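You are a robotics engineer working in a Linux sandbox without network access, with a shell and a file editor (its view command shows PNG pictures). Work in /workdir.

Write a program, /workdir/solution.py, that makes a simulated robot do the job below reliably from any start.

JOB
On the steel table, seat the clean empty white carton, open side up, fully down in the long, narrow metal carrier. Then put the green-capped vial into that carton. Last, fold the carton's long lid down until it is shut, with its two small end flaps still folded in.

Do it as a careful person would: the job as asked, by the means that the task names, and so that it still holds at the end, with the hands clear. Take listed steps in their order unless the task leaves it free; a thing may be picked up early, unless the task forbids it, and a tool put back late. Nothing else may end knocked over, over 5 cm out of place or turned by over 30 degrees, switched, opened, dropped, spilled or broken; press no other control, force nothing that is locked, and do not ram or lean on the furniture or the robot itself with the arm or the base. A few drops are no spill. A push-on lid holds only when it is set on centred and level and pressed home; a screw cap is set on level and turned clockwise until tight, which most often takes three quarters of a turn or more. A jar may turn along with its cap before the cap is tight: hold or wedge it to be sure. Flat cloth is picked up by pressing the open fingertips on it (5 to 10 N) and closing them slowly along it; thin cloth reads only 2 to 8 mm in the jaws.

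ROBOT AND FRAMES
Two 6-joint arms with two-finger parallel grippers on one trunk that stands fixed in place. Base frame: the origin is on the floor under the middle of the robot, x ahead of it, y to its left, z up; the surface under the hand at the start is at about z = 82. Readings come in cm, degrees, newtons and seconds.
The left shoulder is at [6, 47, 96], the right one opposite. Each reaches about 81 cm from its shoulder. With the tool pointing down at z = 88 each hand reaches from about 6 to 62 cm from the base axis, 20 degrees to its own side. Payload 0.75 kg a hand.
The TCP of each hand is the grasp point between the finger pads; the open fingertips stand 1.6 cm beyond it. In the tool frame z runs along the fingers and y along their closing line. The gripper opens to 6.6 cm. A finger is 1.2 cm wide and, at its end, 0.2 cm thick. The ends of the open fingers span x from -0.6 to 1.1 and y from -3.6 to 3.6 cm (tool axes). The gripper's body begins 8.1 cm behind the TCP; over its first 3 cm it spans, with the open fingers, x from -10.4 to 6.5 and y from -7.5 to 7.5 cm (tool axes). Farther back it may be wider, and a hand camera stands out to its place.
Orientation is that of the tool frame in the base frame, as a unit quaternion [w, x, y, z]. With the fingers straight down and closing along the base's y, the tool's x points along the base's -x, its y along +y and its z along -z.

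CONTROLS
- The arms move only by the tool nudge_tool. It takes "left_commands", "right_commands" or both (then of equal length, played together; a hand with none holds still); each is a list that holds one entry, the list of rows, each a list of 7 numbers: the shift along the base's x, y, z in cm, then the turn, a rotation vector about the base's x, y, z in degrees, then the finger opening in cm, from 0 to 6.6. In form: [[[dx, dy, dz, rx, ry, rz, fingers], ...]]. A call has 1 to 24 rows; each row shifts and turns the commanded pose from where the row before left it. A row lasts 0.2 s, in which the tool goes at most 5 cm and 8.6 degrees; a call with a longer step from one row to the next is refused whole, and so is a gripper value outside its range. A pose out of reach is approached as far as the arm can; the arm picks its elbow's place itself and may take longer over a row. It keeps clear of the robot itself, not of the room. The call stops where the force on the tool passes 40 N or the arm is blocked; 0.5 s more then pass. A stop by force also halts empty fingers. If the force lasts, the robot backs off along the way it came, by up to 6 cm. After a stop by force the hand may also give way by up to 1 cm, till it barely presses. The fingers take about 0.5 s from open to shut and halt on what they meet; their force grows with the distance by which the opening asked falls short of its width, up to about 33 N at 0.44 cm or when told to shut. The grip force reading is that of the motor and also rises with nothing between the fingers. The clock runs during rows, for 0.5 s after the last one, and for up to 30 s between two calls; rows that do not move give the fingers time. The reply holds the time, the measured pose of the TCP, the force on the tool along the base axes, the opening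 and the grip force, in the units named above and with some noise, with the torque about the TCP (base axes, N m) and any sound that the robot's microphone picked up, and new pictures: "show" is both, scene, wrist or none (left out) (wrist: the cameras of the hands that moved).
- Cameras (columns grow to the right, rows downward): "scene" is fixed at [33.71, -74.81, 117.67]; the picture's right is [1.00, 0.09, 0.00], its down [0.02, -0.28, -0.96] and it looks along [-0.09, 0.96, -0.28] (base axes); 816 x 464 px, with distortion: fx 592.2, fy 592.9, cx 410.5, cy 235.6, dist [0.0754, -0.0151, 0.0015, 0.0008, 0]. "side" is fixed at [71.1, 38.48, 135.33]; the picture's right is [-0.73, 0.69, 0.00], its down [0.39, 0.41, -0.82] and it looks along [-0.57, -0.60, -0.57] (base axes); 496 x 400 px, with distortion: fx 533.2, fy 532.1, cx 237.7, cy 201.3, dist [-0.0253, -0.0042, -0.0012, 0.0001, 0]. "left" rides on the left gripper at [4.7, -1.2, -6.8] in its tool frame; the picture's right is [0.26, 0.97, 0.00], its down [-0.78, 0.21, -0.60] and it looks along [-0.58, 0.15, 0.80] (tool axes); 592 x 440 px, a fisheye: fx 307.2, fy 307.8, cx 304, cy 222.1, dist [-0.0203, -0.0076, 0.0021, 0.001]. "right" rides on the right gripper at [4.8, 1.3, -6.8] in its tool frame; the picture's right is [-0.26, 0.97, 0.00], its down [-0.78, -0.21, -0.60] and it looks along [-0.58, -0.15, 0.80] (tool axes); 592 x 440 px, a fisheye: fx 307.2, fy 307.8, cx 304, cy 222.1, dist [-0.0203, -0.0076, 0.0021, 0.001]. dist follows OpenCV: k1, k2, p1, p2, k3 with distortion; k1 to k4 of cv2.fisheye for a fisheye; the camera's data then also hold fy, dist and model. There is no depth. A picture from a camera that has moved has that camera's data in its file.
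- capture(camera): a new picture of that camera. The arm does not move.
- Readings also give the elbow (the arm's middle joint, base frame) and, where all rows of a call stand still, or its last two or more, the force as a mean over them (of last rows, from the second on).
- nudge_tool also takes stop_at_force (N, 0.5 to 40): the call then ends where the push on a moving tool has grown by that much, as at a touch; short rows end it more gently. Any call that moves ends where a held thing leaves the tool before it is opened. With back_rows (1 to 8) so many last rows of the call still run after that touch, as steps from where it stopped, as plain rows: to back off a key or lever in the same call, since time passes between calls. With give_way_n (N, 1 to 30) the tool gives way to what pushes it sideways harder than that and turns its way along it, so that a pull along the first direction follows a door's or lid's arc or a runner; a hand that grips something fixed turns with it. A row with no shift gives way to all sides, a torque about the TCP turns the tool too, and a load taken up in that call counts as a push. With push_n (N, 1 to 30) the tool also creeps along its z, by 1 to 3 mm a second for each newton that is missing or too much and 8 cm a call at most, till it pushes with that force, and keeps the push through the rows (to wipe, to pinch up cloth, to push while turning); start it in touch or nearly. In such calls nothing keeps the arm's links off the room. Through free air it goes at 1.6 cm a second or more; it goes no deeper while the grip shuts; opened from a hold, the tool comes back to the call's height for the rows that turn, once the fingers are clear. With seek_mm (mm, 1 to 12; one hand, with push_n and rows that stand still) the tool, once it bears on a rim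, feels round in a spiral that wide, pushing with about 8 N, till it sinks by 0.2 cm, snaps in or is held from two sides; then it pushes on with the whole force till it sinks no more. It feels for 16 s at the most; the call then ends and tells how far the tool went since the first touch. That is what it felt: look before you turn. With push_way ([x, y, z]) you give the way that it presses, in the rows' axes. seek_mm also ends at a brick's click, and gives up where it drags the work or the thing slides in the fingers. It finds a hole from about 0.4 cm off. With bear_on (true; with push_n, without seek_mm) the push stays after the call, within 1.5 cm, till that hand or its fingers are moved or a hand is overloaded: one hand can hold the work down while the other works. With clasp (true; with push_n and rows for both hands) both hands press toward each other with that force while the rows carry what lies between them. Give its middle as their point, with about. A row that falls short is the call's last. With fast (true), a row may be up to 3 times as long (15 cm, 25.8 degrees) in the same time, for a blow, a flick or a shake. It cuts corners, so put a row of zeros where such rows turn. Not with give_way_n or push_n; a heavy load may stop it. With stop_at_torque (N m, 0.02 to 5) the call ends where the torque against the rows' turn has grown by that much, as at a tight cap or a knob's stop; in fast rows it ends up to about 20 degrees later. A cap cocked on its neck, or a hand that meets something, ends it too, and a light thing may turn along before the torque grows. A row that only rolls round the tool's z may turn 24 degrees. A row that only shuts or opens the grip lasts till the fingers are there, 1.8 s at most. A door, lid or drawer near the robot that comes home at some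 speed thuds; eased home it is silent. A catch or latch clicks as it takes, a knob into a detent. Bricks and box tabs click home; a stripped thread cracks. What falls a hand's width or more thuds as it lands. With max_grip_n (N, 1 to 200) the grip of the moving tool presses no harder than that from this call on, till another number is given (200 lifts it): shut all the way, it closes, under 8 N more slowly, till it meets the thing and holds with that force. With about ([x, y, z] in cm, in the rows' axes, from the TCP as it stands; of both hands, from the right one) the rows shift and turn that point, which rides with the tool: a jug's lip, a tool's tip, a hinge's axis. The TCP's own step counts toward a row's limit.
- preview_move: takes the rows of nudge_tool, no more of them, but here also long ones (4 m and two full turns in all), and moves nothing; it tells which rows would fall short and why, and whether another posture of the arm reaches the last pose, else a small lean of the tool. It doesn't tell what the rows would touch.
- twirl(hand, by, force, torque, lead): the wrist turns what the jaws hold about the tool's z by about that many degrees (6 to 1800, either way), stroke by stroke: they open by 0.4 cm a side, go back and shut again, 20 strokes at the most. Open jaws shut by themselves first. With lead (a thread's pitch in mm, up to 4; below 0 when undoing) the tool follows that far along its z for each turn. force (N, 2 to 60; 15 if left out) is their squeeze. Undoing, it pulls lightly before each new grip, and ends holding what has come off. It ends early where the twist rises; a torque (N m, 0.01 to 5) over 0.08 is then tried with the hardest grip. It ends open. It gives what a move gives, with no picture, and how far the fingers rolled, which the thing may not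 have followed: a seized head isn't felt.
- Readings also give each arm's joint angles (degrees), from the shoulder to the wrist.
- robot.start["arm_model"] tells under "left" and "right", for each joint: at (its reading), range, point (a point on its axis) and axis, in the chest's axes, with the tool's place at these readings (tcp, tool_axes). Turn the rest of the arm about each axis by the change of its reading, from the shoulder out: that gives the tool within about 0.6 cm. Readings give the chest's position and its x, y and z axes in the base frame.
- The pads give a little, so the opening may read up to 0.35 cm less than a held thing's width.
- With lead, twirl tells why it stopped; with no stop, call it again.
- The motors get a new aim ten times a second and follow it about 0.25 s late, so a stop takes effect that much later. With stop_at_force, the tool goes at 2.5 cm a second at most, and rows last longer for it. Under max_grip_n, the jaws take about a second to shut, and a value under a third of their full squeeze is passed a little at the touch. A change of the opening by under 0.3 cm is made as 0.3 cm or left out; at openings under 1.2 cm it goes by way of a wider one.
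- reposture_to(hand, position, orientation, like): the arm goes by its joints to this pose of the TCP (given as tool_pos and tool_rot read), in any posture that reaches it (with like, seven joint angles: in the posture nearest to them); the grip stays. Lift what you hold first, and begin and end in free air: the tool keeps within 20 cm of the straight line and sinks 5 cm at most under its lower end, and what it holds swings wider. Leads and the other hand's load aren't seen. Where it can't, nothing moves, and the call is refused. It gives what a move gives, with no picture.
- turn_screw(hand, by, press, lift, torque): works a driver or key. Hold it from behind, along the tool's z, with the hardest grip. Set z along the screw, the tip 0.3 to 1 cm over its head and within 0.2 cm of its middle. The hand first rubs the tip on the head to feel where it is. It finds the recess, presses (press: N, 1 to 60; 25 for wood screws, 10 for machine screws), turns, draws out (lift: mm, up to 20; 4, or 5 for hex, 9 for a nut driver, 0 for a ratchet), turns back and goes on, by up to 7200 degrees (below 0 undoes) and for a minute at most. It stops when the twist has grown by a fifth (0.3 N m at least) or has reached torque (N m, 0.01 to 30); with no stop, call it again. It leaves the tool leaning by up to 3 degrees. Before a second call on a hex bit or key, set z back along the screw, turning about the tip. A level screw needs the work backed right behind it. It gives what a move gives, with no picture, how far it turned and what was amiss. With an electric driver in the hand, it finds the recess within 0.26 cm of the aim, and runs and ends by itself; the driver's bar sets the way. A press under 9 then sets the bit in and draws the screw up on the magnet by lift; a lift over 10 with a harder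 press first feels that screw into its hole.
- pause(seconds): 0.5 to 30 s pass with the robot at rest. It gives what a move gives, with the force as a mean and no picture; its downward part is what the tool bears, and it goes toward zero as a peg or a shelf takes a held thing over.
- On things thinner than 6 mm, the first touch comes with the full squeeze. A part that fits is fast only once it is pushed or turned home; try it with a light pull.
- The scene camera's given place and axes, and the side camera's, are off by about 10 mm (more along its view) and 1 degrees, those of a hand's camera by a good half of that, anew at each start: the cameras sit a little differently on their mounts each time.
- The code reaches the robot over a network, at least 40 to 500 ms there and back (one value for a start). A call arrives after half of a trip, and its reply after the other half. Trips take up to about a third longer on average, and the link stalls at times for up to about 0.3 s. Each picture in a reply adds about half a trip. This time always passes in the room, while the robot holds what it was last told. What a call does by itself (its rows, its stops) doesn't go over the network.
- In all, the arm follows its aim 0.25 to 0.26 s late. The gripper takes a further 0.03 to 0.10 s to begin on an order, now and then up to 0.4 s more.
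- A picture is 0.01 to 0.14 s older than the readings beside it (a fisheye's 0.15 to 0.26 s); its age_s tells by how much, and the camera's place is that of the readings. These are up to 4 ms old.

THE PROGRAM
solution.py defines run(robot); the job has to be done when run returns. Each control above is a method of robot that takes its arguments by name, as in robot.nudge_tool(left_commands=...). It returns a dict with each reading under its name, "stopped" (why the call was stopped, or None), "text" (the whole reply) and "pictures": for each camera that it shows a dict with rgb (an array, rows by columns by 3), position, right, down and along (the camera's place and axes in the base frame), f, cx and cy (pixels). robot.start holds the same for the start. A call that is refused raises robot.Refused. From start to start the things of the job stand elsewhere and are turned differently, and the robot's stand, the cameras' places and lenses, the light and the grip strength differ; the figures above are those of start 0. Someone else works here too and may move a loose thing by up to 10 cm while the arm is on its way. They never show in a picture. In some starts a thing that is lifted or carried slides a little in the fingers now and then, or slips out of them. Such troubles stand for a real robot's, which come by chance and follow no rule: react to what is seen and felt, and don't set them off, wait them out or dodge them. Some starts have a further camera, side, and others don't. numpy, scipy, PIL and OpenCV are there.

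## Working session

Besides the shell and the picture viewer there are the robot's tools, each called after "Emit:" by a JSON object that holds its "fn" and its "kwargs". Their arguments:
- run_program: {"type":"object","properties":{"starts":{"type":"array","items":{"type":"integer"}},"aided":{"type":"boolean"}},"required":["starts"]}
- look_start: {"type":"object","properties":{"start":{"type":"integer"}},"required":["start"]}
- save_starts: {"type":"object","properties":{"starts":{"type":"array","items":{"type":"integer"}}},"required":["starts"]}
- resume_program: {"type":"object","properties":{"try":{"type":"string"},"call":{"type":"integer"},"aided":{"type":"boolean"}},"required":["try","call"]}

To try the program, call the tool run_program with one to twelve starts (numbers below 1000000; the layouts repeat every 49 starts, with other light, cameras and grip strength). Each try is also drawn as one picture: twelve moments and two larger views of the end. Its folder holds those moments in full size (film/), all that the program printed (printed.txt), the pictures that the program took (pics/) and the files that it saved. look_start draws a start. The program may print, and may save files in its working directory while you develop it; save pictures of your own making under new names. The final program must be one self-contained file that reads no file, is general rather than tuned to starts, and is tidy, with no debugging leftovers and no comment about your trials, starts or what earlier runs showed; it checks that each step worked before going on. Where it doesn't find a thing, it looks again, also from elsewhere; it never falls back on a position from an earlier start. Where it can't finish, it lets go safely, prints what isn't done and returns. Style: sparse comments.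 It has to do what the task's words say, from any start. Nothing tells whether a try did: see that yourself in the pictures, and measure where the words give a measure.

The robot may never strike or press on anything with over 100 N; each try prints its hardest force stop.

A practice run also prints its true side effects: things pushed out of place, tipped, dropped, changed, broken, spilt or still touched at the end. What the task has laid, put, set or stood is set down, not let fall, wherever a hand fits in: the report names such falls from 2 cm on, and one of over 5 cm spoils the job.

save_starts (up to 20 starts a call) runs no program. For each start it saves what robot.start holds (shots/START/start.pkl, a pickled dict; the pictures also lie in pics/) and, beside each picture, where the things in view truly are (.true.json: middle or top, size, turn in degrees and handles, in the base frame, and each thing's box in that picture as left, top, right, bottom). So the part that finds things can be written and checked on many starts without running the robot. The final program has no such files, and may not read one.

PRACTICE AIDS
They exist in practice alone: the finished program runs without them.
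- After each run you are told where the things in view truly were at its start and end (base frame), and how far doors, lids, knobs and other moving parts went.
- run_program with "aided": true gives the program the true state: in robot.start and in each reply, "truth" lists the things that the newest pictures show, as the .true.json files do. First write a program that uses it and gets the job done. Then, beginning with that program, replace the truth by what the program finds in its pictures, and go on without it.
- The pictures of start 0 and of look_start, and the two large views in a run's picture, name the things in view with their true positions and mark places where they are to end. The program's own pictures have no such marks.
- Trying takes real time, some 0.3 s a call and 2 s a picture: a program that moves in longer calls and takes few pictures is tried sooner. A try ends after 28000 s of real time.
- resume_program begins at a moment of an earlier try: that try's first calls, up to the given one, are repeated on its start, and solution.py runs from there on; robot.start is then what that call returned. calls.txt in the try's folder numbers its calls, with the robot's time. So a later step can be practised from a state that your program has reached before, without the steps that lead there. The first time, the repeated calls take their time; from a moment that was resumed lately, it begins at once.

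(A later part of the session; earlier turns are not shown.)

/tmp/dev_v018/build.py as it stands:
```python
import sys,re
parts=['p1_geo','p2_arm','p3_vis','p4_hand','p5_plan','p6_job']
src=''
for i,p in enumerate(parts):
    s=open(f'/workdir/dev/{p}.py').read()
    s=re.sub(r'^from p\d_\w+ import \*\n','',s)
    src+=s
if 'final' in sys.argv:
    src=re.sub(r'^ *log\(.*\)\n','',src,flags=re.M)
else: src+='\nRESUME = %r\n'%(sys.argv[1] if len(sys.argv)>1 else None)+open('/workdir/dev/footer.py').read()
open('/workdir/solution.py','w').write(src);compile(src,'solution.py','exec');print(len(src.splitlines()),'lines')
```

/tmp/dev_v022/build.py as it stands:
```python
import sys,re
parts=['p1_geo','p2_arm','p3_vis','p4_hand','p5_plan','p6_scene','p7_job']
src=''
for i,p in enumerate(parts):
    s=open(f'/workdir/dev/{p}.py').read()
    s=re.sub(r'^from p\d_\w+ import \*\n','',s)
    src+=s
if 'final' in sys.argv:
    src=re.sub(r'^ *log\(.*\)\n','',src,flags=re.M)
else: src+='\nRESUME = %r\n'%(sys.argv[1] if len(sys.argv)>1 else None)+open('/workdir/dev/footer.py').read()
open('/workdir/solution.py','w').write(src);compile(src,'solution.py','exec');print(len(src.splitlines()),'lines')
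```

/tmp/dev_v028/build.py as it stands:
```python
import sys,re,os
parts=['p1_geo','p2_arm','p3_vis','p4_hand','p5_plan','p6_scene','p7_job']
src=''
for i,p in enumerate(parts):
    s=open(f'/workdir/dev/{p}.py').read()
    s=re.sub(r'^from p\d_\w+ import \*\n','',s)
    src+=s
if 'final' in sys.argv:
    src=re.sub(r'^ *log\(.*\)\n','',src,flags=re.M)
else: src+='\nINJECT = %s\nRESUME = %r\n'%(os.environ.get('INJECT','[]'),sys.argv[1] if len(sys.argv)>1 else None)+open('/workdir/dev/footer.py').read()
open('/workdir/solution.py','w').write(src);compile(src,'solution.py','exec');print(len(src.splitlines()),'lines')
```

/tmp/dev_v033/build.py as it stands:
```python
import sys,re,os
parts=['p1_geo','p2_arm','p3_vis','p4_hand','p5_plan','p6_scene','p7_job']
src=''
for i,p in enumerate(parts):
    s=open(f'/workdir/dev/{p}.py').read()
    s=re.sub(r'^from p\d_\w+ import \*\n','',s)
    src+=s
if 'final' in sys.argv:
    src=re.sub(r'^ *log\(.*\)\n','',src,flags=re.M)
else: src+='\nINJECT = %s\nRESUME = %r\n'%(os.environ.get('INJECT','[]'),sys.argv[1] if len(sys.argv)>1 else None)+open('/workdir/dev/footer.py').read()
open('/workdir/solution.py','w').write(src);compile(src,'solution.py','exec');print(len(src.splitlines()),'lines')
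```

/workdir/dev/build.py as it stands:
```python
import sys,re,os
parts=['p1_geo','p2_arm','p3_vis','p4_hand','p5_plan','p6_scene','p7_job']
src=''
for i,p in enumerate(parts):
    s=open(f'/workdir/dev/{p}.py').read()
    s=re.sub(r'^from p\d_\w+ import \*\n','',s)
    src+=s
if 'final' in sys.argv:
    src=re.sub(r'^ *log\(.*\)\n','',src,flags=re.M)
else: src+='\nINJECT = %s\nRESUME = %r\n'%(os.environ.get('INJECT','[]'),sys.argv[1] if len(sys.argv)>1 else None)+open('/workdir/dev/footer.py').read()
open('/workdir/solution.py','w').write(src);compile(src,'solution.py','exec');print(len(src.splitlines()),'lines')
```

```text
truly, at the start (base frame, cm): empty carton middle [27.8, 17.4, 84.0], turned -123.0 degrees; carton carrier top [32.7, -1.7, 82.4], turned -175.0 degrees; green-capped vial middle [23.4, -13.8, 83.7], turned -90.0 degrees; empty carton top [27.8, 17.4, 82.2], turned -123.0 degrees; carton lid middle [26.1, 14.8, 87.6], turned to 130.3 degrees (shut 0.0, open 165.0); carton carrier middle [32.7, -1.7, 83.8], turned -175.0 degrees; rear dust flap middle [31.6, 14.9, 86.1], turned to -0.0 degrees (shut 0.0, open 150.0); flip-off cap middle [23.4, -13.8, 85.6], turned -90.0 degrees; sample box lid middle [45.2, 45.0, 86.8], turned to -0.0 degrees (shut 0.0, open 115.0); carton lid middle [46.4, 53.2, 87.7], turned to 125.0 degrees (shut 0.0, open 165.0); front dust flap middle [24.0, 19.8, 86.1], turned to -0.0 degrees (shut 0.0, open 150.0); front dust flap middle [40.0, 56.1, 87.3], turned to 112.0 degrees (shut 0.0, open 150.0); lidded sample box middle [45.4, 45.0, 84.3], turned -94.0 degrees; front dust flap middle [39.0, 22.0, 87.3], turned to 112.0 degrees (shut 0.0, open 150.0); carton lid middle [45.6, 19.5, 87.7], turned to 125.0 degrees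 (shut 0.0, open 165.0); rear dust flap middle [53.0, 56.1, 87.3], turned to 118.0 degrees (shut 0.0, open 150.0)
truly, at the end (base frame, cm): empty carton middle [32.8, -1.4, 84.4], turned -175.0 degrees; carton carrier top [32.7, -1.4, 82.4], turned -175.0 degrees; green-capped vial middle [32.5, -1.5, 84.3], turned -132.0 degrees; empty carton top [32.8, -1.4, 82.6], turned -175.0 degrees; carton lid middle [32.8, -1.4, 86.6], turned to -0.0 degrees (shut 0.0, open 165.0); sample box lid middle [45.2, 45.0, 86.8], turned to -0.0 degrees (shut 0.0, open 115.0); front dust flap middle [39.0, 22.0, 87.3], turned to 112.0 degrees (shut 0.0, open 150.0); front dust flap middle [40.0, 56.1, 87.3], turned to 112.0 degrees (shut 0.0, open 150.0); lidded sample box middle [45.4, 45.0, 84.3], turned -94.0 degrees; packed vial middle [41.0, 23.0, 84.1], turned 153.0 degrees; reject tray middle [46.4, -38.5, 84.2], turned -93.0 degrees; carton lid middle [46.4, 53.2, 87.7], turned to 125.0 degrees (shut 0.0, open 165.0); capless vial middle [47.4, -39.8, 84.1], turned -40.0 degrees; packed vial middle [43.1, 23.2, 84.1], turned 81.0 degrees; packed vial middle [41.2, 21.3, 84.1], turned -75.0 degrees; capless vial middle [49.4, -36.8, 84.1], turned -90.0 degrees
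truly, parts that move: carton lid turns from 0 (shut) to 165 (open) degrees: 130.3 at the start, 130.3 to 130.3 on the way, 130.3 at the end; rear dust flap turns from 0 (shut) to 150 (open) degrees: -0 at the start, -0 to -0 on the way, -0 at the end; sample box lid turns from 0 (shut) to 115 (open) degrees: -0 at the start, -0 to -0 on the way, -0 at the end; carton lid turns from 0 (shut) to 165 (open) degrees: 125 at the start, 125 to 125 on the way, 125 at the end; front dust flap turns from 0 (shut) to 150 (open) degrees: -0 at the start, -0 to -0 on the way, -0 at the end; front dust flap turns from 0 (shut) to 150 (open) degrees: 112 at the start, 112 to 112 on the way, 112 at the end; front dust flap turns from 0 (shut) to 150 (open) degrees: 112 at the start, 112 to 112 on the way, 112 at the end; carton lid turns from 0 (shut) to 165 (open) degrees: 125 at the start, 125 to 125 on the way, 125 at the end
The carton is seated, holds the vial and is shut.

start 940431: the program ran to its end; ended at 209 s after 143 calls; force stops 0; side effects: none; picture: runs/037_start940431/film.png
truly, at the start (base frame, cm): empty carton middle [40.7, 5.1, 84.0], turned -76.0 degrees; carton carrier top [47.0, -10.2, 82.4], turned 151.0 degrees; green-capped vial middle [37.6, -23.8, 83.7], turned -90.0 degrees; empty carton top [40.7, 5.1, 82.2], turned -76.0 degrees; carton lid middle [41.5, 2.1, 87.6], turned to 130.3 degrees (shut 0.0, open 165.0); flip-off cap middle [37.6, -23.8, 85.6], turned -90.0 degrees; front dust flap middle [36.4, 3.9, 86.1], turned to -0.0 degrees (shut 0.0, open 150.0); carton carrier middle [47.0, -10.2, 83.8], turned 151.0 degrees; rear dust flap middle [45.1, 6.2, 86.1], turned to -0.0 degrees (shut 0.0, open 150.0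); front dust flap middle [53.2, 12.0, 87.3], turned to 112.0 degrees (shut 0.0, open 150.0); tool drawer middle [33.7, -21.8, 70.0], slid to 0.0 (shut 0.0, open 30.0); transparent box middle [61.1, -23.0, 84.7], turned -88.0 degrees; packed vial middle [55.2, 13.0, 84.1], turned 153.0 degrees; packed vial middle [55.4, 11.3, 84.1], turned -75.0 degrees; carton lid middle [59.8, 9.5, 87.7], turned to 125.0 degrees (shut 0.0, open 165.0); packed vial middle [57.3, 13.2, 84.1], turned 81.0 degrees
truly, at the end (base frame, cm): empty carton middle [47.1, -10.3, 84.4], turned -29.0 degrees; carton carrier top [46.9, -10.4, 82.4], turned 151.0 degrees; green-capped vial middle [47.2, -10.2, 84.3], turned -136.0 degrees; empty carton top [47.1, -10.3, 82.6], turned -29.0 degrees; carton lid middle [47.1, -10.3, 86.6], turned to -0.0 degrees (shut 0.0, open 165.0); front dust flap middle [54.2, 46.1, 87.3], turned to 112.0 degrees (shut 0.0, open 150.0); front dust flap middle [44.9, -14.3, 86.5], turned to -0.0 degrees (shut 0.0, open 150.0); start button middle [50.7, -60.5, 88.2], slid to -0.0 (shut 0.0, open 0.4); sample box lid middle [59.4, 35.0, 86.8], turned to -0.0 degrees (shut 0.0, open 115.0); kitchen scale tare button middle [37.4, 69.5, 87.9], slid to -0.0 (shut 0.0, open 0.2); lidded sample box middle [59.6, 35.0, 84.3], turned -94.0 degrees; flip-off cap middle [47.2, -10.2, 86.2], turned -136.0 degrees; carton drawer middle [33.7, 21.4, 70.0], slid to 0.0 (shut 0.0, open 30.0); vial rack middle [60.6, -37.5, 82.9], turned -90.0 degrees; tool drawer middle [33.7, -21.8, 70.0], slid to 0.0 (shut 0.0, open 30.0); oil-stained carton middle [60.6, 46.2, 84.0], turned -90.0 degrees
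truly, parts that move: carton lid turns from 0 (shut) to 165 (open) degrees: 130.3 at the start, 130.3 to 130.3 on the way, 130.3 at the end; front dust flap turns from 0 (shut) to 150 (open) degrees: -0 at the start, -0 to -0 on the way, -0 at the end; rear dust flap turns from 0 (shut) to 150 (open) degrees: -0 at the start, -0 to -0 on the way, -0 at the end; front dust flap turns from 0 (shut) to 150 (open) degrees: 112 at the start, 112 to 112 on the way, 112 at the end; tool drawer slides from 0 (shut) to 300 (open) mm: 0 at the start, 0 to 0 on the way, 0 at the end; carton lid turns from 0 (shut) to 165 (open) degrees: 125 at the start, 125 to 125 on the way, 125 at the end; front dust flap turns from 0 (shut) to 150 (open) degrees: 112 at the start, 112 to 112 on the way, 112 at the end; sample box lid turns from 0 (shut) to 115 (open) degrees: -0 at the start, -0 to -0 on the way, -0 at the end
The carton is seated, holds the vial and is shut.

start 637171: the program ran to its end; ended at 177 s after 127 calls; force stops 0; side effects: none; picture: runs/037_start637171/film.png
truly, at the start (base frame, cm): empty carton middle [39.0, 1.6, 84.0], turned 78.0 degrees; carton carrier top [30.6, -10.4, 82.4], turned 69.0 degrees; green-capped vial middle [31.1, -18.8, 83.7], turned -90.0 degrees; empty carton top [39.0, 1.6, 82.2], turned 78.0 degrees; carton lid middle [39.6, 4.6, 87.6], turned to 130.3 degrees (shut 0.0, open 165.0); rear dust flap middle [34.6, 2.6, 86.1], turned to -0.0 degrees (shut 0.0, open 150.0); front dust flap middle [43.4, 0.7, 86.1], turned to -0.0 degrees (shut 0.0, open 150.0); front dust flap middle [46.7, 17.0, 87.3], turned to 112.0 degrees (shut 0.0, open 150.0); flip-off cap middle [31.1, -18.8, 85.6], turned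 -90.0 degrees; carton lid middle [53.3, 14.5, 87.7], turned to 125.0 degrees (shut 0.0, open 165.0); packed vial middle [48.9, 16.3, 84.1], turned -75.0 degrees; packed vial middle [48.7, 18.0, 84.1], turned 153.0 degrees; packed vial middle [51.0, 16.5, 84.1], turned -37.0 degrees; packed vial middle [50.8, 18.2, 84.1], turned 81.0 degrees; carton carrier middle [30.6, -10.4, 83.8], turned 69.0 degrees; packed vial middle [53.1, 16.6, 84.1], turned 126.0 degrees
truly, at the end (base frame, cm): empty carton middle [30.5, -10.4, 84.4], turned 69.0 degrees; carton carrier top [30.3, -10.2, 82.4], turned 68.0 degrees; green-capped vial middle [30.1, -10.2, 84.3], turned -68.0 degrees; empty carton top [30.5, -10.4, 82.6], turned 69.0 degrees; carton lid middle [30.5, -10.4, 86.6], turned to -0.0 degrees (shut 0.0, open 165.0); front dust flap middle [47.7, 51.1, 87.3], turned to 112.0 degrees (shut 0.0, open 150.0); sample box lid middle [52.9, 40.0, 86.8], turned to -0.0 degrees (shut 0.0, open 115.0); carton lid middle [54.1, 48.2, 87.7], turned to 125.0 degrees (shut 0.0, open 165.0); lidded sample box middle [53.1, 40.0, 84.3], turned -94.0 degrees; front dust flap middle [46.7, 17.0, 87.3], turned to 112.0 degrees (shut 0.0, open 150.0); start button middle [50.7, -55.5, 88.2], slid to -0.0 (shut 0.0, open 0.4); front dust flap middle [34.7, -11.9, 86.5], turned to -0.0 degrees (shut 0.0, open 150.0); flip-off cap middle [30.1, -10.2, 86.2], turned -68.0 degrees; reject tray middle [54.0, -43.5, 84.2], turned -93.0 degrees; capless vial middle [55.0, -44.8, 84.1], turned -40.0 degrees; vial rack middle [54.1, -32.5, 82.9], turned -90.0 degrees
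truly, parts that move: carton lid turns from 0 (shut) to 165 (open) degrees: 130.3 at the start, 130.3 to 130.7 on the way, 130.7 at the end; rear dust flap turns from 0 (shut) to 150 (open) degrees: -0 at the start, -0 to -0 on the way, -0 at the end; front dust flap turns from 0 (shut) to 150 (open) degrees: -0 at the start, -0 to -0 on the way, -0 at the end; front dust flap turns from 0 (shut) to 150 (open) degrees: 112 at the start, 112 to 112 on the way, 112 at the end; carton lid turns from 0 (shut) to 165 (open) degrees: 125 at the start, 125 to 125 on the way, 125 at the end; front dust flap turns from 0 (shut) to 150 (open) degrees: 112 at the start, 112 to 112 on the way, 112 at the end; sample box lid turns from 0 (shut) to 115 (open) degrees: -0 at the start, -0 to -0 on the way, -0 at the end; carton lid turns from 0 (shut) to 165 (open) degrees: 125 at the start, 125 to 125 on the way, 125 at the end
The carton is seated, holds the vial and is shut.

start 79846: the program ran to its end; ended at 254 s after 163 calls; force stops 0; side effects: none; picture: runs/037_start79846/film.png
truly, at the start (base frame, cm): empty carton middle [29.8, 8.3, 84.0], turned -142.0 degrees; carton carrier top [44.5, -9.2, 82.4], turned 5.0 degrees; green-capped vial middle [34.4, -18.8, 83.7], turned -90.0 degrees; empty carton top [29.8, 8.3, 82.2], turned -142.0 degrees; carton lid middle [27.3, 6.4, 87.6], turned to 130.3 degrees (shut 0.0, open 165.0); flip-off cap middle [34.4, -18.8, 85.6], turned -90.0 degrees; carton carrier middle [44.5, -9.2, 83.8], turned 5.0 degrees; front dust flap middle [27.0, 11.8, 86.1], turned to -0.0 degrees (shut 0.0, open 150.0); rear dust flap middle [32.5, 4.7, 86.1], turned to -0.0 degrees (shut 0.0, open 150.0);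 front dust flap middle [50.0, 17.0, 87.3], turned to 112.0 degrees (shut 0.0, open 150.0); transparent box middle [57.9, -18.0, 84.7], turned -88.0 degrees; packed vial middle [52.0, 18.0, 84.1], turned 153.0 degrees; packed vial middle [52.2, 16.3, 84.1], turned -75.0 degrees; carton lid middle [56.6, 14.5, 87.7], turned to 125.0 degrees (shut 0.0, open 165.0); tool drawer middle [38.7, -16.8, 70.0], slid to 0.0 (shut 0.0, open 30.0); packed vial middle [54.1, 18.2, 84.1], turned 81.0 degrees
truly, at the end (base frame, cm): empty carton middle [44.6, -9.2, 84.4], turned -176.0 degrees; carton carrier top [44.5, -9.4, 82.4], turned 5.0 degrees; green-capped vial middle [44.9, -9.3, 84.3], turned -114.0 degrees; empty carton top [44.6, -9.2, 82.6], turned -176.0 degrees; carton lid middle [44.6, -9.2, 86.6], turned to -0.0 degrees (shut 0.0, open 165.0); rear dust flap middle [44.9, -13.7, 86.5], turned to -0.0 degrees (shut 0.0, open 150.0); front dust flap middle [50.0, 17.0, 87.3], turned to 112.0 degrees (shut 0.0, open 150.0); start button middle [55.7, -55.5, 88.2], slid to -0.0 (shut 0.0, open 0.4); reject tray middle [57.4, -43.5, 84.2], turned -93.0 degrees; vial rack middle [57.4, -32.5, 82.9], turned -90.0 degrees; capless vial middle [58.4, -44.8, 84.1], turned -40.0 degrees; flip-off cap middle [44.9, -9.3, 86.2], turned -114.0 degrees; packed vial middle [52.2, 16.3, 84.1], turned -75.0 degrees; carton drawer middle [38.7, 26.4, 70.0], slid to 0.0 (shut 0.0, open 30.0); carton carrier middle [44.5, -9.4, 83.8], turned 5.0 degrees; capless vial middle [60.4, -41.8, 84.1], turned -90.0 degrees
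truly, parts that move: carton lid turns from 0 (shut) to 165 (open) degrees: 130.3 at the start, 130.1 to 130.3 on the way, 130.1 at the end; front dust flap turns from 0 (shut) to 150 (open) degrees: -0 at the start, -0 to -0 on the way, -0 at the end; rear dust flap turns from 0 (shut) to 150 (open) degrees: -0 at the start, -0 to -0 on the way, -0 at the end; front dust flap turns from 0 (shut) to 150 (open) degrees: 112 at the start, 112 to 112 on the way, 112 at the end; carton lid turns from 0 (shut) to 165 (open) degrees: 125 at the start, 125 to 125 on the way, 125 at the end; tool drawer slides from 0 (shut) to 300 (open) mm: 0 at the start, 0 to 0 on the way, 0 at the end; sample box lid turns from 0 (shut) to 115 (open) degrees: -0 at the start, -0 to -0 on the way, -0 at the end; carton lid turns from 0 (shut) to 165 (open) degrees: 125 at the start, 125 to 125 on the way, 125 at the end
The carton is seated, holds the vial and is shut.

start 355227: the program ran to its end; ended at 214 s after 151 calls; force stops 0; side effects: none; picture: runs/037_start355227/film.png
truly, at the start (base frame, cm): empty carton middle [33.1, 10.7, 84.0], turned -41.0 degrees; carton carrier top [44.7, -16.3, 82.4], turned -8.0 degrees; green-capped vial middle [32.9, -23.8, 83.7], turned -90.0 degrees; empty carton top [33.1, 10.7, 82.2], turned -41.0 degrees; carton lid middle [35.4, 8.6, 87.6], turned to 130.3 degrees (shut 0.0, open 165.0); front dust flap middle [30.2, 7.3, 86.1], turned to -0.0 degrees (shut 0.0, open 150.0); rear dust flap middle [36.1, 14.0, 86.1], turned to -0.0 degrees (shut 0.0, open 150.0); flip-off cap middle [32.9, -23.8, 85.6], turned -90.0 degrees; front dust flap middle [48.5, 12.0, 87.3], turned to 112.0 degrees (shut 0.0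, open 150.0); carton carrier middle [44.7, -16.3, 83.8], turned -8.0 degrees; packed vial middle [50.5, 13.0, 84.1], turned 153.0 degrees; packed vial middle [50.7, 11.3, 84.1], turned -75.0 degrees; packed vial middle [52.6, 13.2, 84.1], turned 81.0 degrees; carton lid middle [55.1, 9.5, 87.7], turned to 125.0 degrees (shut 0.0, open 165.0); packed vial middle [52.8, 11.5, 84.1], turned -37.0 degrees; packed vial middle [54.8, 13.3, 84.1], turned 39.0 degrees
truly, at the end (base frame, cm): empty carton middle [44.7, -16.5, 84.4], turned -8.0 degrees; carton carrier top [44.7, -16.6, 82.4], turned -8.0 degrees; green-capped vial middle [44.8, -16.5, 84.3], turned -144.0 degrees; empty carton top [44.7, -16.5, 82.6], turned -8.0 degrees; carton lid middle [44.7, -16.5, 86.6], turned to -0.0 degrees (shut 0.0, open 165.0); front dust flap middle [49.5, 46.1, 87.3], turned to 112.0 degrees (shut 0.0, open 150.0); front dust flap middle [44.2, -20.9, 86.5], turned to -0.0 degrees (shut 0.0, open 150.0); sample box lid middle [54.7, 35.0, 86.8], turned to -0.0 degrees (shut 0.0, open 115.0); carton lid middle [55.9, 43.2, 87.7], turned to 125.0 degrees (shut 0.0, open 165.0); flip-off cap middle [44.8, -16.5, 86.2], turned -144.0 degrees; lidded sample box middle [54.9, 35.0, 84.3], turned -94.0 degrees; carton carrier middle [44.7, -16.6, 83.8], turned -8.0 degrees; oil-stained carton middle [55.9, 46.2, 84.0], turned -90.0 degrees; vial rack middle [55.9, -37.5, 82.9], turned -90.0 degrees; rear dust flap middle [45.4, -12.0, 86.5], turned to -0.0 degrees (shut 0.0, open 150.0); reject tray middle [55.9, -48.5, 84.2], turned -93.0 degrees
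truly, parts that move: carton lid turns from 0 (shut) to 165 (open) degrees: 130.3 at the start, 130.3 to 130.3 on the way, 130.3 at the end; front dust flap turns from 0 (shut) to 150 (open) degrees: -0 at the start, -0 to -0 on the way, -0 at the end; rear dust flap turns from 0 (shut) to 150 (open) degrees: -0 at the start, -0 to -0 on the way, -0 at the end; front dust flap turns from 0 (shut) to 150 (open) degrees: 112 at the start, 112 to 112 on the way, 112 at the end; carton lid turns from 0 (shut) to 165 (open) degrees: 125 at the start, 125 to 125 on the way, 125 at the end; front dust flap turns from 0 (shut) to 150 (open) degrees: 112 at the start, 112 to 112 on the way, 112 at the end; sample box lid turns from 0 (shut) to 115 (open) degrees: -0 at the start, -0 to -0 on the way, -0 at the end; carton lid turns from 0 (shut) to 165 (open) degrees: 125 at the start, 125 to 125 on the way, 125 at the end
Trouble in shutting the lid: the carton is no longer where it was.
The carton is seated, holds the vial and is shut.

start 75046: the program ran to its end; ended at 199 s after 147 calls; force stops 0; side effects: none; picture: runs/037_start75046/film.png
truly, at the start (base frame, cm): empty carton middle [39.6, 24.6, 84.0], turned -167.0 degrees; carton carrier top [40.4, -5.6, 82.4], turned -163.0 degrees; green-capped vial middle [30.8, -18.8, 83.7], turned -90.0 degrees; empty carton top [39.6, 24.6, 82.2], turned -167.0 degrees; carton lid middle [36.6, 23.9, 87.6], turned to 130.3 degrees (shut 0.0, open 165.0); carton carrier middle [40.4, -5.6, 83.8], turned -163.0 degrees; flip-off cap middle [30.8, -18.8, 85.6], turned -90.0 degrees; front dust flap middle [38.5, 29.0, 86.1], turned to -0.0 degrees (shut 0.0, open 150.0); front dust flap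 middle [47.4, 51.1, 87.3], turned to 112.0 degrees (shut 0.0, open 150.0); sample box lid middle [52.6, 40.0, 86.8], turned to -0.0 degrees (shut 0.0, open 115.0); carton lid middle [53.8, 48.2, 87.7], turned to 125.0 degrees (shut 0.0, open 165.0); rear dust flap middle [40.6, 20.2, 86.1], turned to -0.0 degrees (shut 0.0, open 150.0); lidded sample box middle [52.8, 40.0, 84.3], turned -94.0 degrees; front dust flap middle [46.4, 17.0, 87.3], turned to 112.0 degrees (shut 0.0, open 150.0); oil-stained carton middle [53.8, 51.2, 84.0], turned -90.0 degrees; carton lid middle [53.0, 14.5, 87.7], turned to 125.0 degrees (shut 0.0, open 165.0)
truly, at the end (base frame, cm): empty carton middle [40.6, -5.4, 84.4], turned -163.0 degrees; carton carrier top [40.4, -5.6, 82.4], turned -163.0 degrees; green-capped vial middle [40.7, -5.4, 84.3], turned -100.0 degrees; empty carton top [40.6, -5.4, 82.6], turned -163.0 degrees; carton lid middle [40.6, -5.4, 86.6], turned to -0.0 degrees (shut 0.0, open 165.0); front dust flap middle [47.4, 51.1, 87.3], turned to 112.0 degrees (shut 0.0, open 150.0); sample box lid middle [52.6, 40.0, 86.8], turned to -0.0 degrees (shut 0.0, open 115.0); front dust flap middle [46.4, 17.0, 87.3], turned to 112.0 degrees (shut 0.0, open 150.0); carton lid middle [53.8, 48.2, 87.7], turned to 125.0 degrees (shut 0.0, open 165.0); lidded sample box middle [52.8, 40.0, 84.3], turned -94.0 degrees; start button middle [50.7, -55.5, 88.2], slid to -0.0 (shut 0.0, open 0.4); reject tray middle [53.8, -43.5, 84.2], turned -93.0 degrees; vial rack middle [53.8, -32.5, 82.9], turned -90.0 degrees; capless vial middle [54.8, -44.8, 84.1], turned -40.0 degrees; packed vial middle [48.4, 18.0, 84.1], turned 153.0 degrees; capless vial middle [56.8, -41.8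, 84.1], turned -90.0 degrees
truly, parts that move: carton lid turns from 0 (shut) to 165 (open) degrees: 130.3 at the start, 130.3 to 130.3 on the way, 130.3 at the end; front dust flap turns from 0 (shut) to 150 (open) degrees: -0 at the start, -0 to -0 on the way, -0 at the end; front dust flap turns from 0 (shut) to 150 (open) degrees: 112 at the start, 112 to 112 on the way, 112 at the end; sample box lid turns from 0 (shut) to 115 (open) degrees: -0 at the start, -0 to -0 on the way, -0 at the end; carton lid turns from 0 (shut) to 165 (open) degrees: 125 at the start, 125 to 125 on the way, 125 at the end; rear dust flap turns from 0 (shut) to 150 (open) degrees: -0 at the start, -0 to -0 on the way, -0 at the end; front dust flap turns from 0 (shut) to 150 (open) degrees: 112 at the start, 112 to 112 on the way, 112 at the end; carton lid turns from 0 (shut) to 165 (open) degrees: 125 at the start, 125 to 125 on the way, 125 at the end
The carton is seated, holds the vial and is shut.

start 894033: the program ran to its end; ended at 277 s after 176 calls; force stops 0; side effects: none; picture: runs/037_start894033/film.png
truly, at the start (base frame, cm): empty carton middle [53.5, 16.4, 84.0], turned -89.0 degrees; carton carrier top [37.4, 8.8, 82.4], turned -141.0 degrees; green-capped vial middle [33.1, -13.8, 83.7], turned -90.0 degrees; empty carton top [53.5, 16.4, 82.2], turned -89.0 degrees; carton lid middle [53.6, 13.3, 87.6], turned to 130.3 degrees (shut 0.0, open 165.0); flip-off cap middle [33.1, -13.8, 85.6], turned -90.0 degrees; carton carrier middle [37.4, 8.8, 83.8], turned -141.0 degrees; front dust flap middle [48.7, 22.0, 87.3], turned to 112.0 degrees (shut 0.0, open 150.0); front dust flap middle [49.0, 16.3, 86.1], turned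 to -0.0 degrees (shut 0.0, open 150.0); packed vial middle [50.7, 23.0, 84.1], turned 153.0 degrees; packed vial middle [50.9, 21.3, 84.1], turned -75.0 degrees; carton lid middle [55.3, 19.5, 87.7], turned to 125.0 degrees (shut 0.0, open 165.0); packed vial middle [52.8, 23.2, 84.1], turned 81.0 degrees; packed vial middle [53.0, 21.5, 84.1], turned -37.0 degrees; transparent box middle [56.6, -13.0, 84.7], turned -88.0 degrees; packed vial middle [55.0, 23.3, 84.1], turned 39.0 degrees
truly, at the end (base frame, cm): empty carton middle [37.5, 9.1, 84.4], turned -140.0 degrees; carton carrier top [37.2, 9.1, 82.4], turned -140.0 degrees; green-capped vial middle [37.8, 9.0, 84.3], turned -172.0 degrees; empty carton top [37.5, 9.1, 82.6], turned -140.0 degrees; carton lid middle [37.5, 9.1, 86.6], turned to -0.0 degrees (shut 0.0, open 165.0); front dust flap middle [48.7, 22.0, 87.3], turned to 112.0 degrees (shut 0.0, open 150.0); sample box lid middle [54.9, 45.0, 86.8], turned to -0.0 degrees (shut 0.0, open 115.0); front dust flap middle [49.7, 56.1, 87.3], turned to 112.0 degrees (shut 0.0, open 150.0); start button middle [55.7, -50.5, 88.2], slid to -0.0 (shut 0.0, open 0.4); packed vial middle [50.7, 23.0, 84.1], turned 153.0 degrees; reject tray middle [56.1, -38.5, 84.2], turned -93.0 degrees; packed vial middle [50.9, 21.3, 84.1], turned -75.0 degrees; capless vial middle [57.1, -39.8, 84.1], turned -40.0 degrees; flip-off cap middle [37.8, 9.0, 86.2], turned -172.0 degrees; lidded sample box middle [55.1, 45.0, 84.3], turned -94.0 degrees; packed vial middle [52.8, 23.2, 84.1], turned 81.0 degrees
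truly, parts that move: carton lid turns from 0 (shut) to 165 (open) degrees: 130.3 at the start, 130.3 to 130.3 on the way, 130.3 at the end; front dust flap turns from 0 (shut) to 150 (open) degrees: 112 at the start, 112 to 112 on the way, 112 at the end; front dust flap turns from 0 (shut) to 150 (open) degrees: -0 at the start, -0 to -0 on the way, -0 at the end; carton lid turns from 0 (shut) to 165 (open) degrees: 125 at the start, 125 to 125 on the way, 125 at the end; tool drawer slides from 0 (shut) to 300 (open) mm: 0 at the start, 0 to 0 on the way, 0 at the end; carton lid turns from 0 (shut) to 165 (open) degrees: 130.3 at the start, -0 to 131.4 on the way, -0 at the end; sample box lid turns from 0 (shut) to 115 (open) degrees: -0 at the start, -0 to -0 on the way, -0 at the end; front dust flap turns from 0 (shut) to 150 (open) degrees: 112 at the start, 112 to 112 on the way, 112 at the end
Trouble in shutting the lid: the carton is no longer where it was.
The carton is seated, holds the vial and is shut.

start 214061: the program ran to its end; ended at 204 s after 148 calls; force stops 0; side effects: none; picture: runs/037_start214061/film.png
truly, at the start (base frame, cm): empty carton middle [35.0, 18.8, 84.0], turned -169.0 degrees; carton carrier top [26.3, -5.9, 82.4], turned 154.0 degrees; green-capped vial middle [25.2, -18.8, 83.7], turned -90.0 degrees; empty carton top [35.0, 18.8, 82.2], turned -169.0 degrees; carton lid middle [31.9, 18.2, 87.6], turned to 130.3 degrees (shut 0.0, open 165.0); sample box lid middle [47.0, 40.0, 86.8], turned to -0.0 degrees (shut 0.0, open 115.0); carton carrier middle [26.3, -5.9, 83.8], turned 154.0 degrees; carton lid middle [48.2, 48.2, 87.7], turned to 125.0 degrees (shut 0.0, open 165.0);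 lidded sample box middle [47.2, 40.0, 84.3], turned -94.0 degrees; flip-off cap middle [25.2, -18.8, 85.6], turned -90.0 degrees; front dust flap middle [34.1, 23.2, 86.1], turned to -0.0 degrees (shut 0.0, open 150.0); front dust flap middle [41.8, 51.1, 87.3], turned to 112.0 degrees (shut 0.0, open 150.0); front dust flap middle [40.8, 17.0, 87.3], turned to 112.0 degrees (shut 0.0, open 150.0); rear dust flap middle [35.8, 14.4, 86.1], turned to -0.0 degrees (shut 0.0, open 150.0); rear dust flap middle [53.8, 17.9, 87.3], turned to 118.0 degrees (shut 0.0, open 150.0); carton lid middle [47.4, 14.5, 87.7], turned to 125.0 degrees (shut 0.0, open 165.0)
truly, at the end (base frame, cm): empty carton middle [26.4, -5.6, 84.4], turned 154.0 degrees; carton carrier top [26.4, -5.7, 82.4], turned 154.0 degrees; green-capped vial middle [26.3, -5.9, 84.3], turned -162.0 degrees; empty carton top [26.4, -5.6, 82.6], turned 154.0 degrees; carton lid middle [26.4, -5.6, 86.6], turned to -0.0 degrees (shut 0.0, open 165.0); front dust flap middle [41.8, 51.1, 87.3], turned to 112.0 degrees (shut 0.0, open 150.0); sample box lid middle [47.0, 40.0, 86.8], turned to -0.0 degrees (shut 0.0, open 115.0); carton lid middle [48.2, 48.2, 87.7], turned to 125.0 degrees (shut 0.0, open 165.0); lidded sample box middle [47.2, 40.0, 84.3], turned -94.0 degrees; reject tray middle [48.2, -43.5, 84.2], turned -93.0 degrees; front dust flap middle [40.8, 17.0, 87.3], turned to 112.0 degrees (shut 0.0, open 150.0); capless vial middle [49.2, -44.8, 84.1], turned -40.0 degrees; vial rack middle [48.2, -32.5, 82.9], turned -90.0 degrees; capless vial middle [51.2, -41.8, 84.1], turned -90.0 degrees; oil-stained carton middle [48.2, 51.2, 84.0], turned -90.0 degrees; packed vial middle [42.8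, 18.0, 84.1], turned 153.0 degrees
truly, parts that move: carton lid turns from 0 (shut) to 165 (open) degrees: 130.3 at the start, 130.3 to 130.3 on the way, 130.3 at the end; sample box lid turns from 0 (shut) to 115 (open) degrees: -0 at the start, -0 to -0 on the way, -0 at the end; carton lid turns from 0 (shut) to 165 (open) degrees: 125 at the start, 125 to 125 on the way, 125 at the end; front dust flap turns from 0 (shut) to 150 (open) degrees: -0 at the start, -0 to -0 on the way, -0 at the end; front dust flap turns from 0 (shut) to 150 (open) degrees: 112 at the start, 112 to 112 on the way, 112 at the end; front dust flap turns from 0 (shut) to 150 (open) degrees: 112 at the start, 112 to 112 on the way, 112 at the end; rear dust flap turns from 0 (shut) to 150 (open) degrees: -0 at the start, -0 to -0 on the way, -0 at the end; rear dust flap turns from 0 (shut) to 150 (open) degrees: 118 at the start, 118 to 118 on the way, 118 at the end
The carton is seated, holds the vial and is shut.

start 465236: the program ran to its end; ended at 248 s after 140 calls; force stops 0; side effects: none; picture: runs/037_start465236/film.png
truly, at the start (base frame, cm): empty carton middle [33.1, 9.0, 84.0], turned -85.0 degrees; carton carrier top [24.5, -5.5, 82.4], turned 8.0 degrees; green-capped vial middle [23.3, -18.8, 83.7], turned -90.0 degrees; empty carton top [33.1, 9.0, 82.2], turned -85.0 degrees; carton lid middle [33.4, 5.9, 87.6], turned to 130.3 degrees (shut 0.0, open 165.0); front dust flap middle [38.9, 17.0, 87.3], turned to 112.0 degrees (shut 0.0, open 150.0); carton carrier middle [24.5, -5.5, 83.8], turned 8.0 degrees; flip-off cap middle [23.3, -18.8, 85.6], turned -90.0 degrees; front dust flap middle [28.6, 8.6, 86.1], turned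 to -0.0 degrees (shut 0.0, open 150.0); rear dust flap middle [37.6, 9.3, 86.1], turned to -0.0 degrees (shut 0.0, open 150.0); carton lid middle [45.5, 14.5, 87.7], turned to 125.0 degrees (shut 0.0, open 165.0); packed vial middle [40.9, 18.0, 84.1], turned 153.0 degrees; packed vial middle [41.1, 16.3, 84.1], turned -75.0 degrees; packed vial middle [43.0, 18.2, 84.1], turned 81.0 degrees; packed vial middle [43.2, 16.5, 84.1], turned -37.0 degrees; packed vial middle [45.2, 18.3, 84.1], turned 39.0 degrees
truly, at the end (base frame, cm): empty carton middle [24.8, -5.5, 84.4], turned -172.0 degrees; carton carrier top [24.5, -5.5, 82.4], turned 8.0 degrees; green-capped vial middle [25.1, -5.6, 84.3], turned -122.0 degrees; empty carton top [24.8, -5.5, 82.6], turned -172.0 degrees; carton lid middle [24.8, -5.5, 86.6], turned to -0.0 degrees (shut 0.0, open 165.0); sample box lid middle [45.1, 40.0, 86.8], turned to -0.0 degrees (shut 0.0, open 115.0); lidded sample box middle [45.3, 40.0, 84.3], turned -94.0 degrees; reject tray middle [46.3, -43.5, 84.2], turned -93.0 degrees; front dust flap middle [38.9, 17.0, 87.3], turned to 112.0 degrees (shut 0.0, open 150.0); vial rack middle [46.3, -32.5, 82.9], turned -90.0 degrees; capless vial middle [47.3, -44.8, 84.1], turned -40.0 degrees; capless vial middle [49.3, -41.8, 84.1], turned -90.0 degrees; packed vial middle [40.9, 18.0, 84.1], turned 153.0 degrees; packed vial middle [43.0, 18.2, 84.1], turned 81.0 degrees; packed vial middle [41.1, 16.3, 84.1], turned -75.0 degrees; start button middle [50.7, -55.5, 88.2], slid to -0.0 (shut 0.0, open 0.4)
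truly, parts that move: carton lid turns from 0 (shut) to 165 (open) degrees: 130.3 at the start, 130.3 to 130.3 on the way, 130.3 at the end; front dust flap turns from 0 (shut) to 150 (open) degrees: 112 at the start, 112 to 112 on the way, 112 at the end; front dust flap turns from 0 (shut) to 150 (open) degrees: -0 at the start, -0 to -0 on the way, -0 at the end; rear dust flap turns from 0 (shut) to 150 (open) degrees: -0 at the start, -0 to -0 on the way, -0 at the end; carton lid turns from 0 (shut) to 165 (open) degrees: 125 at the start, 125 to 125 on the way, 125 at the end; front dust flap turns from 0 (shut) to 150 (open) degrees: 112 at the start, 112 to 112 on the way, 112 at the end; sample box lid turns from 0 (shut) to 115 (open) degrees: -0 at the start, -0 to -0 on the way, -0 at the end; carton lid turns from 0 (shut) to 165 (open) degrees: 125 at the start, 125 to 125 on the way, 125 at the end
The carton is seated, holds the vial and is shut.
```

```bash
cd /workdir; python dev/build.py; for s in 036_start138239 037_start355227 037_start894033; do echo $s; grep capture runs/$s/calls.txt | tail -6 | tr '\n' ';'; echo; done
```

```text
1970 lines
036_start138239
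110 136.8 s capture;113 141.0 s capture;116 144.3 s capture;138 175.7 s capture;143 181.2 s capture;146 183.7 s capture;
037_start355227
112 158.9 s capture;115 162.8 s capture;118 166.4 s capture;142 202.2 s capture;145 205.9 s capture;148 208.3 s capture;
037_start894033
139 218.6 s capture;142 222.9 s capture;145 226.9 s capture;167 264.1 s capture;170 268.5 s capture;173 271.6 s capture;
```

Emit:
{"fn": "run_program", "kwargs": {"starts": [138239,355227,894033], "aided": true}}

```text
start 138239: the program ran to its end; ended at 195 s after 151 calls; force stops 0; side effects: none; picture: runs/038_start138239/film.png
truly, at the start (base frame, cm): empty carton middle [28.8, 17.0, 84.0], turned 74.0 degrees; carton carrier top [39.3, 1.2, 82.4], turned 16.0 degrees; green-capped vial middle [29.0, -13.8, 83.7], turned -90.0 degrees; empty carton top [28.8, 17.0, 82.2], turned 74.0 degrees; carton lid middle [29.7, 20.0, 87.6], turned to 130.3 degrees (shut 0.0, open 165.0); flip-off cap middle [29.0, -13.8, 85.6], turned -90.0 degrees; carton carrier middle [39.3, 1.2, 83.8], turned 16.0 degrees; front dust flap middle [33.1, 15.8, 86.1], turned to -0.0 degrees (shut 0.0, open 150.0); rear dust flap middle [24.5, 18.3, 86.1], turned to -0.0 degrees (shut 0.0, open 150.0); front dust flap middle [44.6, 22.0, 87.3], turned to 112.0 degrees (shut 0.0, open 150.0); sample box lid middle [50.8, 45.0, 86.8], turned to -0.0 degrees (shut 0.0, open 115.0); packed vial middle [46.6, 23.0, 84.1], turned 153.0 degrees; transparent box middle [52.5, -13.0, 84.7], turned -88.0 degrees; packed vial middle [46.8, 21.3, 84.1], turned -75.0 degrees; packed vial middle [48.7, 23.2, 84.1], turned 81.0 degrees; carton lid middle [51.2, 19.5, 87.7], turned to 125.0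 degrees (shut 0.0, open 165.0)
truly, at the end (base frame, cm): empty carton middle [39.2, 1.4, 84.4], turned 15.0 degrees; carton carrier top [39.2, 1.4, 82.4], turned 16.0 degrees; green-capped vial middle [39.0, 1.1, 84.3], turned -136.0 degrees; empty carton top [39.2, 1.4, 82.6], turned 15.0 degrees; carton lid middle [39.2, 1.4, 86.6], turned to -0.0 degrees (shut 0.0, open 165.0); front dust flap middle [44.6, 22.0, 87.3], turned to 112.0 degrees (shut 0.0, open 150.0); sample box lid middle [50.8, 45.0, 86.8], turned to -0.0 degrees (shut 0.0, open 115.0); start button middle [50.7, -50.5, 88.2], slid to -0.0 (shut 0.0, open 0.4); front dust flap middle [45.6, 56.1, 87.3], turned to 112.0 degrees (shut 0.0, open 150.0); packed vial middle [46.6, 23.0, 84.1], turned 153.0 degrees; reject tray middle [52.0, -38.5, 84.2], turned -93.0 degrees; lidded sample box middle [51.0, 45.0, 84.3], turned -94.0 degrees; packed vial middle [46.8, 21.3, 84.1], turned -75.0 degrees; capless vial middle [53.0, -39.8, 84.1], turned -40.0 degrees; packed vial middle [48.7, 23.2, 84.1], turned 81.0 degrees; carton lid middle [52.0, 53.2, 87.7], turned to 125.0 degrees (shut 0.0, open 165.0)
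truly, parts that move: carton lid turns from 0 (shut) to 165 (open) degrees: 130.3 at the start, 130.3 to 130.3 on the way, 130.3 at the end; front dust flap turns from 0 (shut) to 150 (open) degrees: -0 at the start, -0 to -0 on the way, -0 at the end; rear dust flap turns from 0 (shut) to 150 (open) degrees: -0 at the start, -0 to -0 on the way, -0 at the end; front dust flap turns from 0 (shut) to 150 (open) degrees: 112 at the start, 112 to 112 on the way, 112 at the end; sample box lid turns from 0 (shut) to 115 (open) degrees: -0 at the start, -0 to -0 on the way, -0 at the end; carton lid turns from 0 (shut) to 165 (open) degrees: 125 at the start, 125 to 125 on the way, 125 at the end; carton lid turns from 0 (shut) to 165 (open) degrees: 130.3 at the start, 130.3 to 131.7 on the way, 131.7 at the end; front dust flap turns from 0 (shut) to 150 (open) degrees: 112 at the start, 112 to 112 on the way, 112 at the end
The carton is seated, holds the vial and is shut.
final rel [0.   0.   0.35] lid -0.0 vial tilt 0

start 355227: the program ran to its end; ended at 209 s after 148 calls; force stops 0; side effects: none; picture: runs/038_start355227/film.png
truly, at the start (base frame, cm): empty carton middle [33.1, 10.7, 84.0], turned -41.0 degrees; carton carrier top [44.7, -16.3, 82.4], turned -8.0 degrees; green-capped vial middle [32.9, -23.8, 83.7], turned -90.0 degrees; empty carton top [33.1, 10.7, 82.2], turned -41.0 degrees; carton lid middle [35.4, 8.6, 87.6], turned to 130.3 degrees (shut 0.0, open 165.0); front dust flap middle [30.2, 7.3, 86.1], turned to -0.0 degrees (shut 0.0, open 150.0); rear dust flap middle [36.1, 14.0, 86.1], turned to -0.0 degrees (shut 0.0, open 150.0); flip-off cap middle [32.9, -23.8, 85.6], turned -90.0 degrees; front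 dust flap middle [48.5, 12.0, 87.3], turned to 112.0 degrees (shut 0.0, open 150.0); carton carrier middle [44.7, -16.3, 83.8], turned -8.0 degrees; packed vial middle [50.5, 13.0, 84.1], turned 153.0 degrees; packed vial middle [50.7, 11.3, 84.1], turned -75.0 degrees; packed vial middle [52.6, 13.2, 84.1], turned 81.0 degrees; carton lid middle [55.1, 9.5, 87.7], turned to 125.0 degrees (shut 0.0, open 165.0); packed vial middle [52.8, 11.5, 84.1], turned -37.0 degrees; packed vial middle [54.8, 13.3, 84.1], turned 39.0 degrees
truly, at the end (base frame, cm): empty carton middle [44.6, -16.4, 84.4], turned -8.0 degrees; carton carrier top [44.7, -16.6, 82.4], turned -8.0 degrees; green-capped vial middle [44.5, -16.3, 84.3], turned -144.0 degrees; empty carton top [44.6, -16.4, 82.6], turned -8.0 degrees; carton lid middle [44.6, -16.4, 86.6], turned to -0.0 degrees (shut 0.0, open 165.0); front dust flap middle [49.5, 46.1, 87.3], turned to 112.0 degrees (shut 0.0, open 150.0); front dust flap middle [44.1, -20.9, 86.5], turned to -0.0 degrees (shut 0.0, open 150.0); sample box lid middle [54.7, 35.0, 86.8], turned to -0.0 degrees (shut 0.0, open 115.0); carton lid middle [55.9, 43.2, 87.7], turned to 125.0 degrees (shut 0.0, open 165.0); flip-off cap middle [44.5, -16.3, 86.2], turned -144.0 degrees; lidded sample box middle [54.9, 35.0, 84.3], turned -94.0 degrees; carton carrier middle [44.7, -16.6, 83.8], turned -8.0 degrees; oil-stained carton middle [55.9, 46.2, 84.0], turned -90.0 degrees; vial rack middle [55.9, -37.5, 82.9], turned -90.0 degrees; rear dust flap middle [45.3, -12.0, 86.5], turned to -0.0 degrees (shut 0.0, open 150.0); reject tray middle [55.9, -48.5, 84.2], turned -93.0 degrees
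truly, parts that move: carton lid turns from 0 (shut) to 165 (open) degrees: 130.3 at the start, 130.3 to 130.3 on the way, 130.3 at the end; front dust flap turns from 0 (shut) to 150 (open) degrees: -0 at the start, -0 to -0 on the way, -0 at the end; rear dust flap turns from 0 (shut) to 150 (open) degrees: -0 at the start, -0 to -0 on the way, -0 at the end; front dust flap turns from 0 (shut) to 150 (open) degrees: 112 at the start, 112 to 112 on the way, 112 at the end; carton lid turns from 0 (shut) to 165 (open) degrees: 125 at the start, 125 to 125 on the way, 125 at the end; front dust flap turns from 0 (shut) to 150 (open) degrees: 112 at the start, 112 to 112 on the way, 112 at the end; sample box lid turns from 0 (shut) to 115 (open) degrees: -0 at the start, -0 to -0 on the way, -0 at the end; carton lid turns from 0 (shut) to 165 (open) degrees: 125 at the start, 125 to 125 on the way, 125 at the end
The carton is seated, holds the vial and is shut.
final rel [-0.13  0.18  0.35] lid -0.0 vial tilt 0

start 894033: the program ran to its end; ended at 264 s after 168 calls; force stops 0; side effects: none; picture: runs/038_start894033/film.png
truly, at the start (base frame, cm): empty carton middle [53.5, 16.4, 84.0], turned -89.0 degrees; carton carrier top [37.4, 8.8, 82.4], turned -141.0 degrees; green-capped vial middle [33.1, -13.8, 83.7], turned -90.0 degrees; empty carton top [53.5, 16.4, 82.2], turned -89.0 degrees; carton lid middle [53.6, 13.3, 87.6], turned to 130.3 degrees (shut 0.0, open 165.0); flip-off cap middle [33.1, -13.8, 85.6], turned -90.0 degrees; carton carrier middle [37.4, 8.8, 83.8], turned -141.0 degrees; front dust flap middle [48.7, 22.0, 87.3], turned to 112.0 degrees (shut 0.0, open 150.0); front dust flap middle [49.0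, 16.3, 86.1], turned to -0.0 degrees (shut 0.0, open 150.0); packed vial middle [50.7, 23.0, 84.1], turned 153.0 degrees; packed vial middle [50.9, 21.3, 84.1], turned -75.0 degrees; carton lid middle [55.3, 19.5, 87.7], turned to 125.0 degrees (shut 0.0, open 165.0); packed vial middle [52.8, 23.2, 84.1], turned 81.0 degrees; packed vial middle [53.0, 21.5, 84.1], turned -37.0 degrees; transparent box middle [56.6, -13.0, 84.7], turned -88.0 degrees; packed vial middle [55.0, 23.3, 84.1], turned 39.0 degrees
truly, at the end (base frame, cm): empty carton middle [37.5, 9.2, 84.4], turned -140.0 degrees; carton carrier top [37.3, 9.0, 82.4], turned -140.0 degrees; green-capped vial middle [38.3, 9.3, 84.3], turned -172.0 degrees; empty carton top [37.5, 9.2, 82.6], turned -140.0 degrees; carton lid middle [37.5, 9.2, 86.6], turned to -0.0 degrees (shut 0.0, open 165.0); front dust flap middle [48.7, 22.0, 87.3], turned to 112.0 degrees (shut 0.0, open 150.0); front dust flap middle [34.5, 12.6, 86.5], turned to -0.0 degrees (shut 0.0, open 150.0); sample box lid middle [54.9, 45.0, 86.8], turned to -0.0 degrees (shut 0.0, open 115.0); front dust flap middle [49.7, 56.1, 87.3], turned to 112.0 degrees (shut 0.0, open 150.0); start button middle [55.7, -50.5, 88.2], slid to -0.0 (shut 0.0, open 0.4); packed vial middle [50.7, 23.0, 84.1], turned 153.0 degrees; reject tray middle [56.1, -38.5, 84.2], turned -93.0 degrees; packed vial middle [50.9, 21.3, 84.1], turned -75.0 degrees; flip-off cap middle [38.3, 9.3, 86.2], turned -172.0 degrees; lidded sample box middle [55.1, 45.0, 84.3], turned -94.0 degrees; capless vial middle [57.1, -39.8, 84.1], turned -40.0 degrees
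truly, parts that move: carton lid turns from 0 (shut) to 165 (open) degrees: 130.3 at the start, 130.3 to 130.3 on the way, 130.3 at the end; front dust flap turns from 0 (shut) to 150 (open) degrees: 112 at the start, 112 to 112 on the way, 112 at the end; front dust flap turns from 0 (shut) to 150 (open) degrees: -0 at the start, -0 to -0 on the way, -0 at the end; carton lid turns from 0 (shut) to 165 (open) degrees: 125 at the start, 125 to 125 on the way, 125 at the end; tool drawer slides from 0 (shut) to 300 (open) mm: 0 at the start, 0 to 0 on the way, 0 at the end; carton lid turns from 0 (shut) to 165 (open) degrees: 130.3 at the start, -0 to 130.7 on the way, -0 at the end; sample box lid turns from 0 (shut) to 115 (open) degrees: -0 at the start, -0 to -0 on the way, -0 at the end; front dust flap turns from 0 (shut) to 150 (open) degrees: 112 at the start, 112 to 112 on the way, 112 at the end
The carton is seated, holds the vial and is shut.
final rel [-0.28 -0.02  0.35] lid -0.0 vial tilt 0
```

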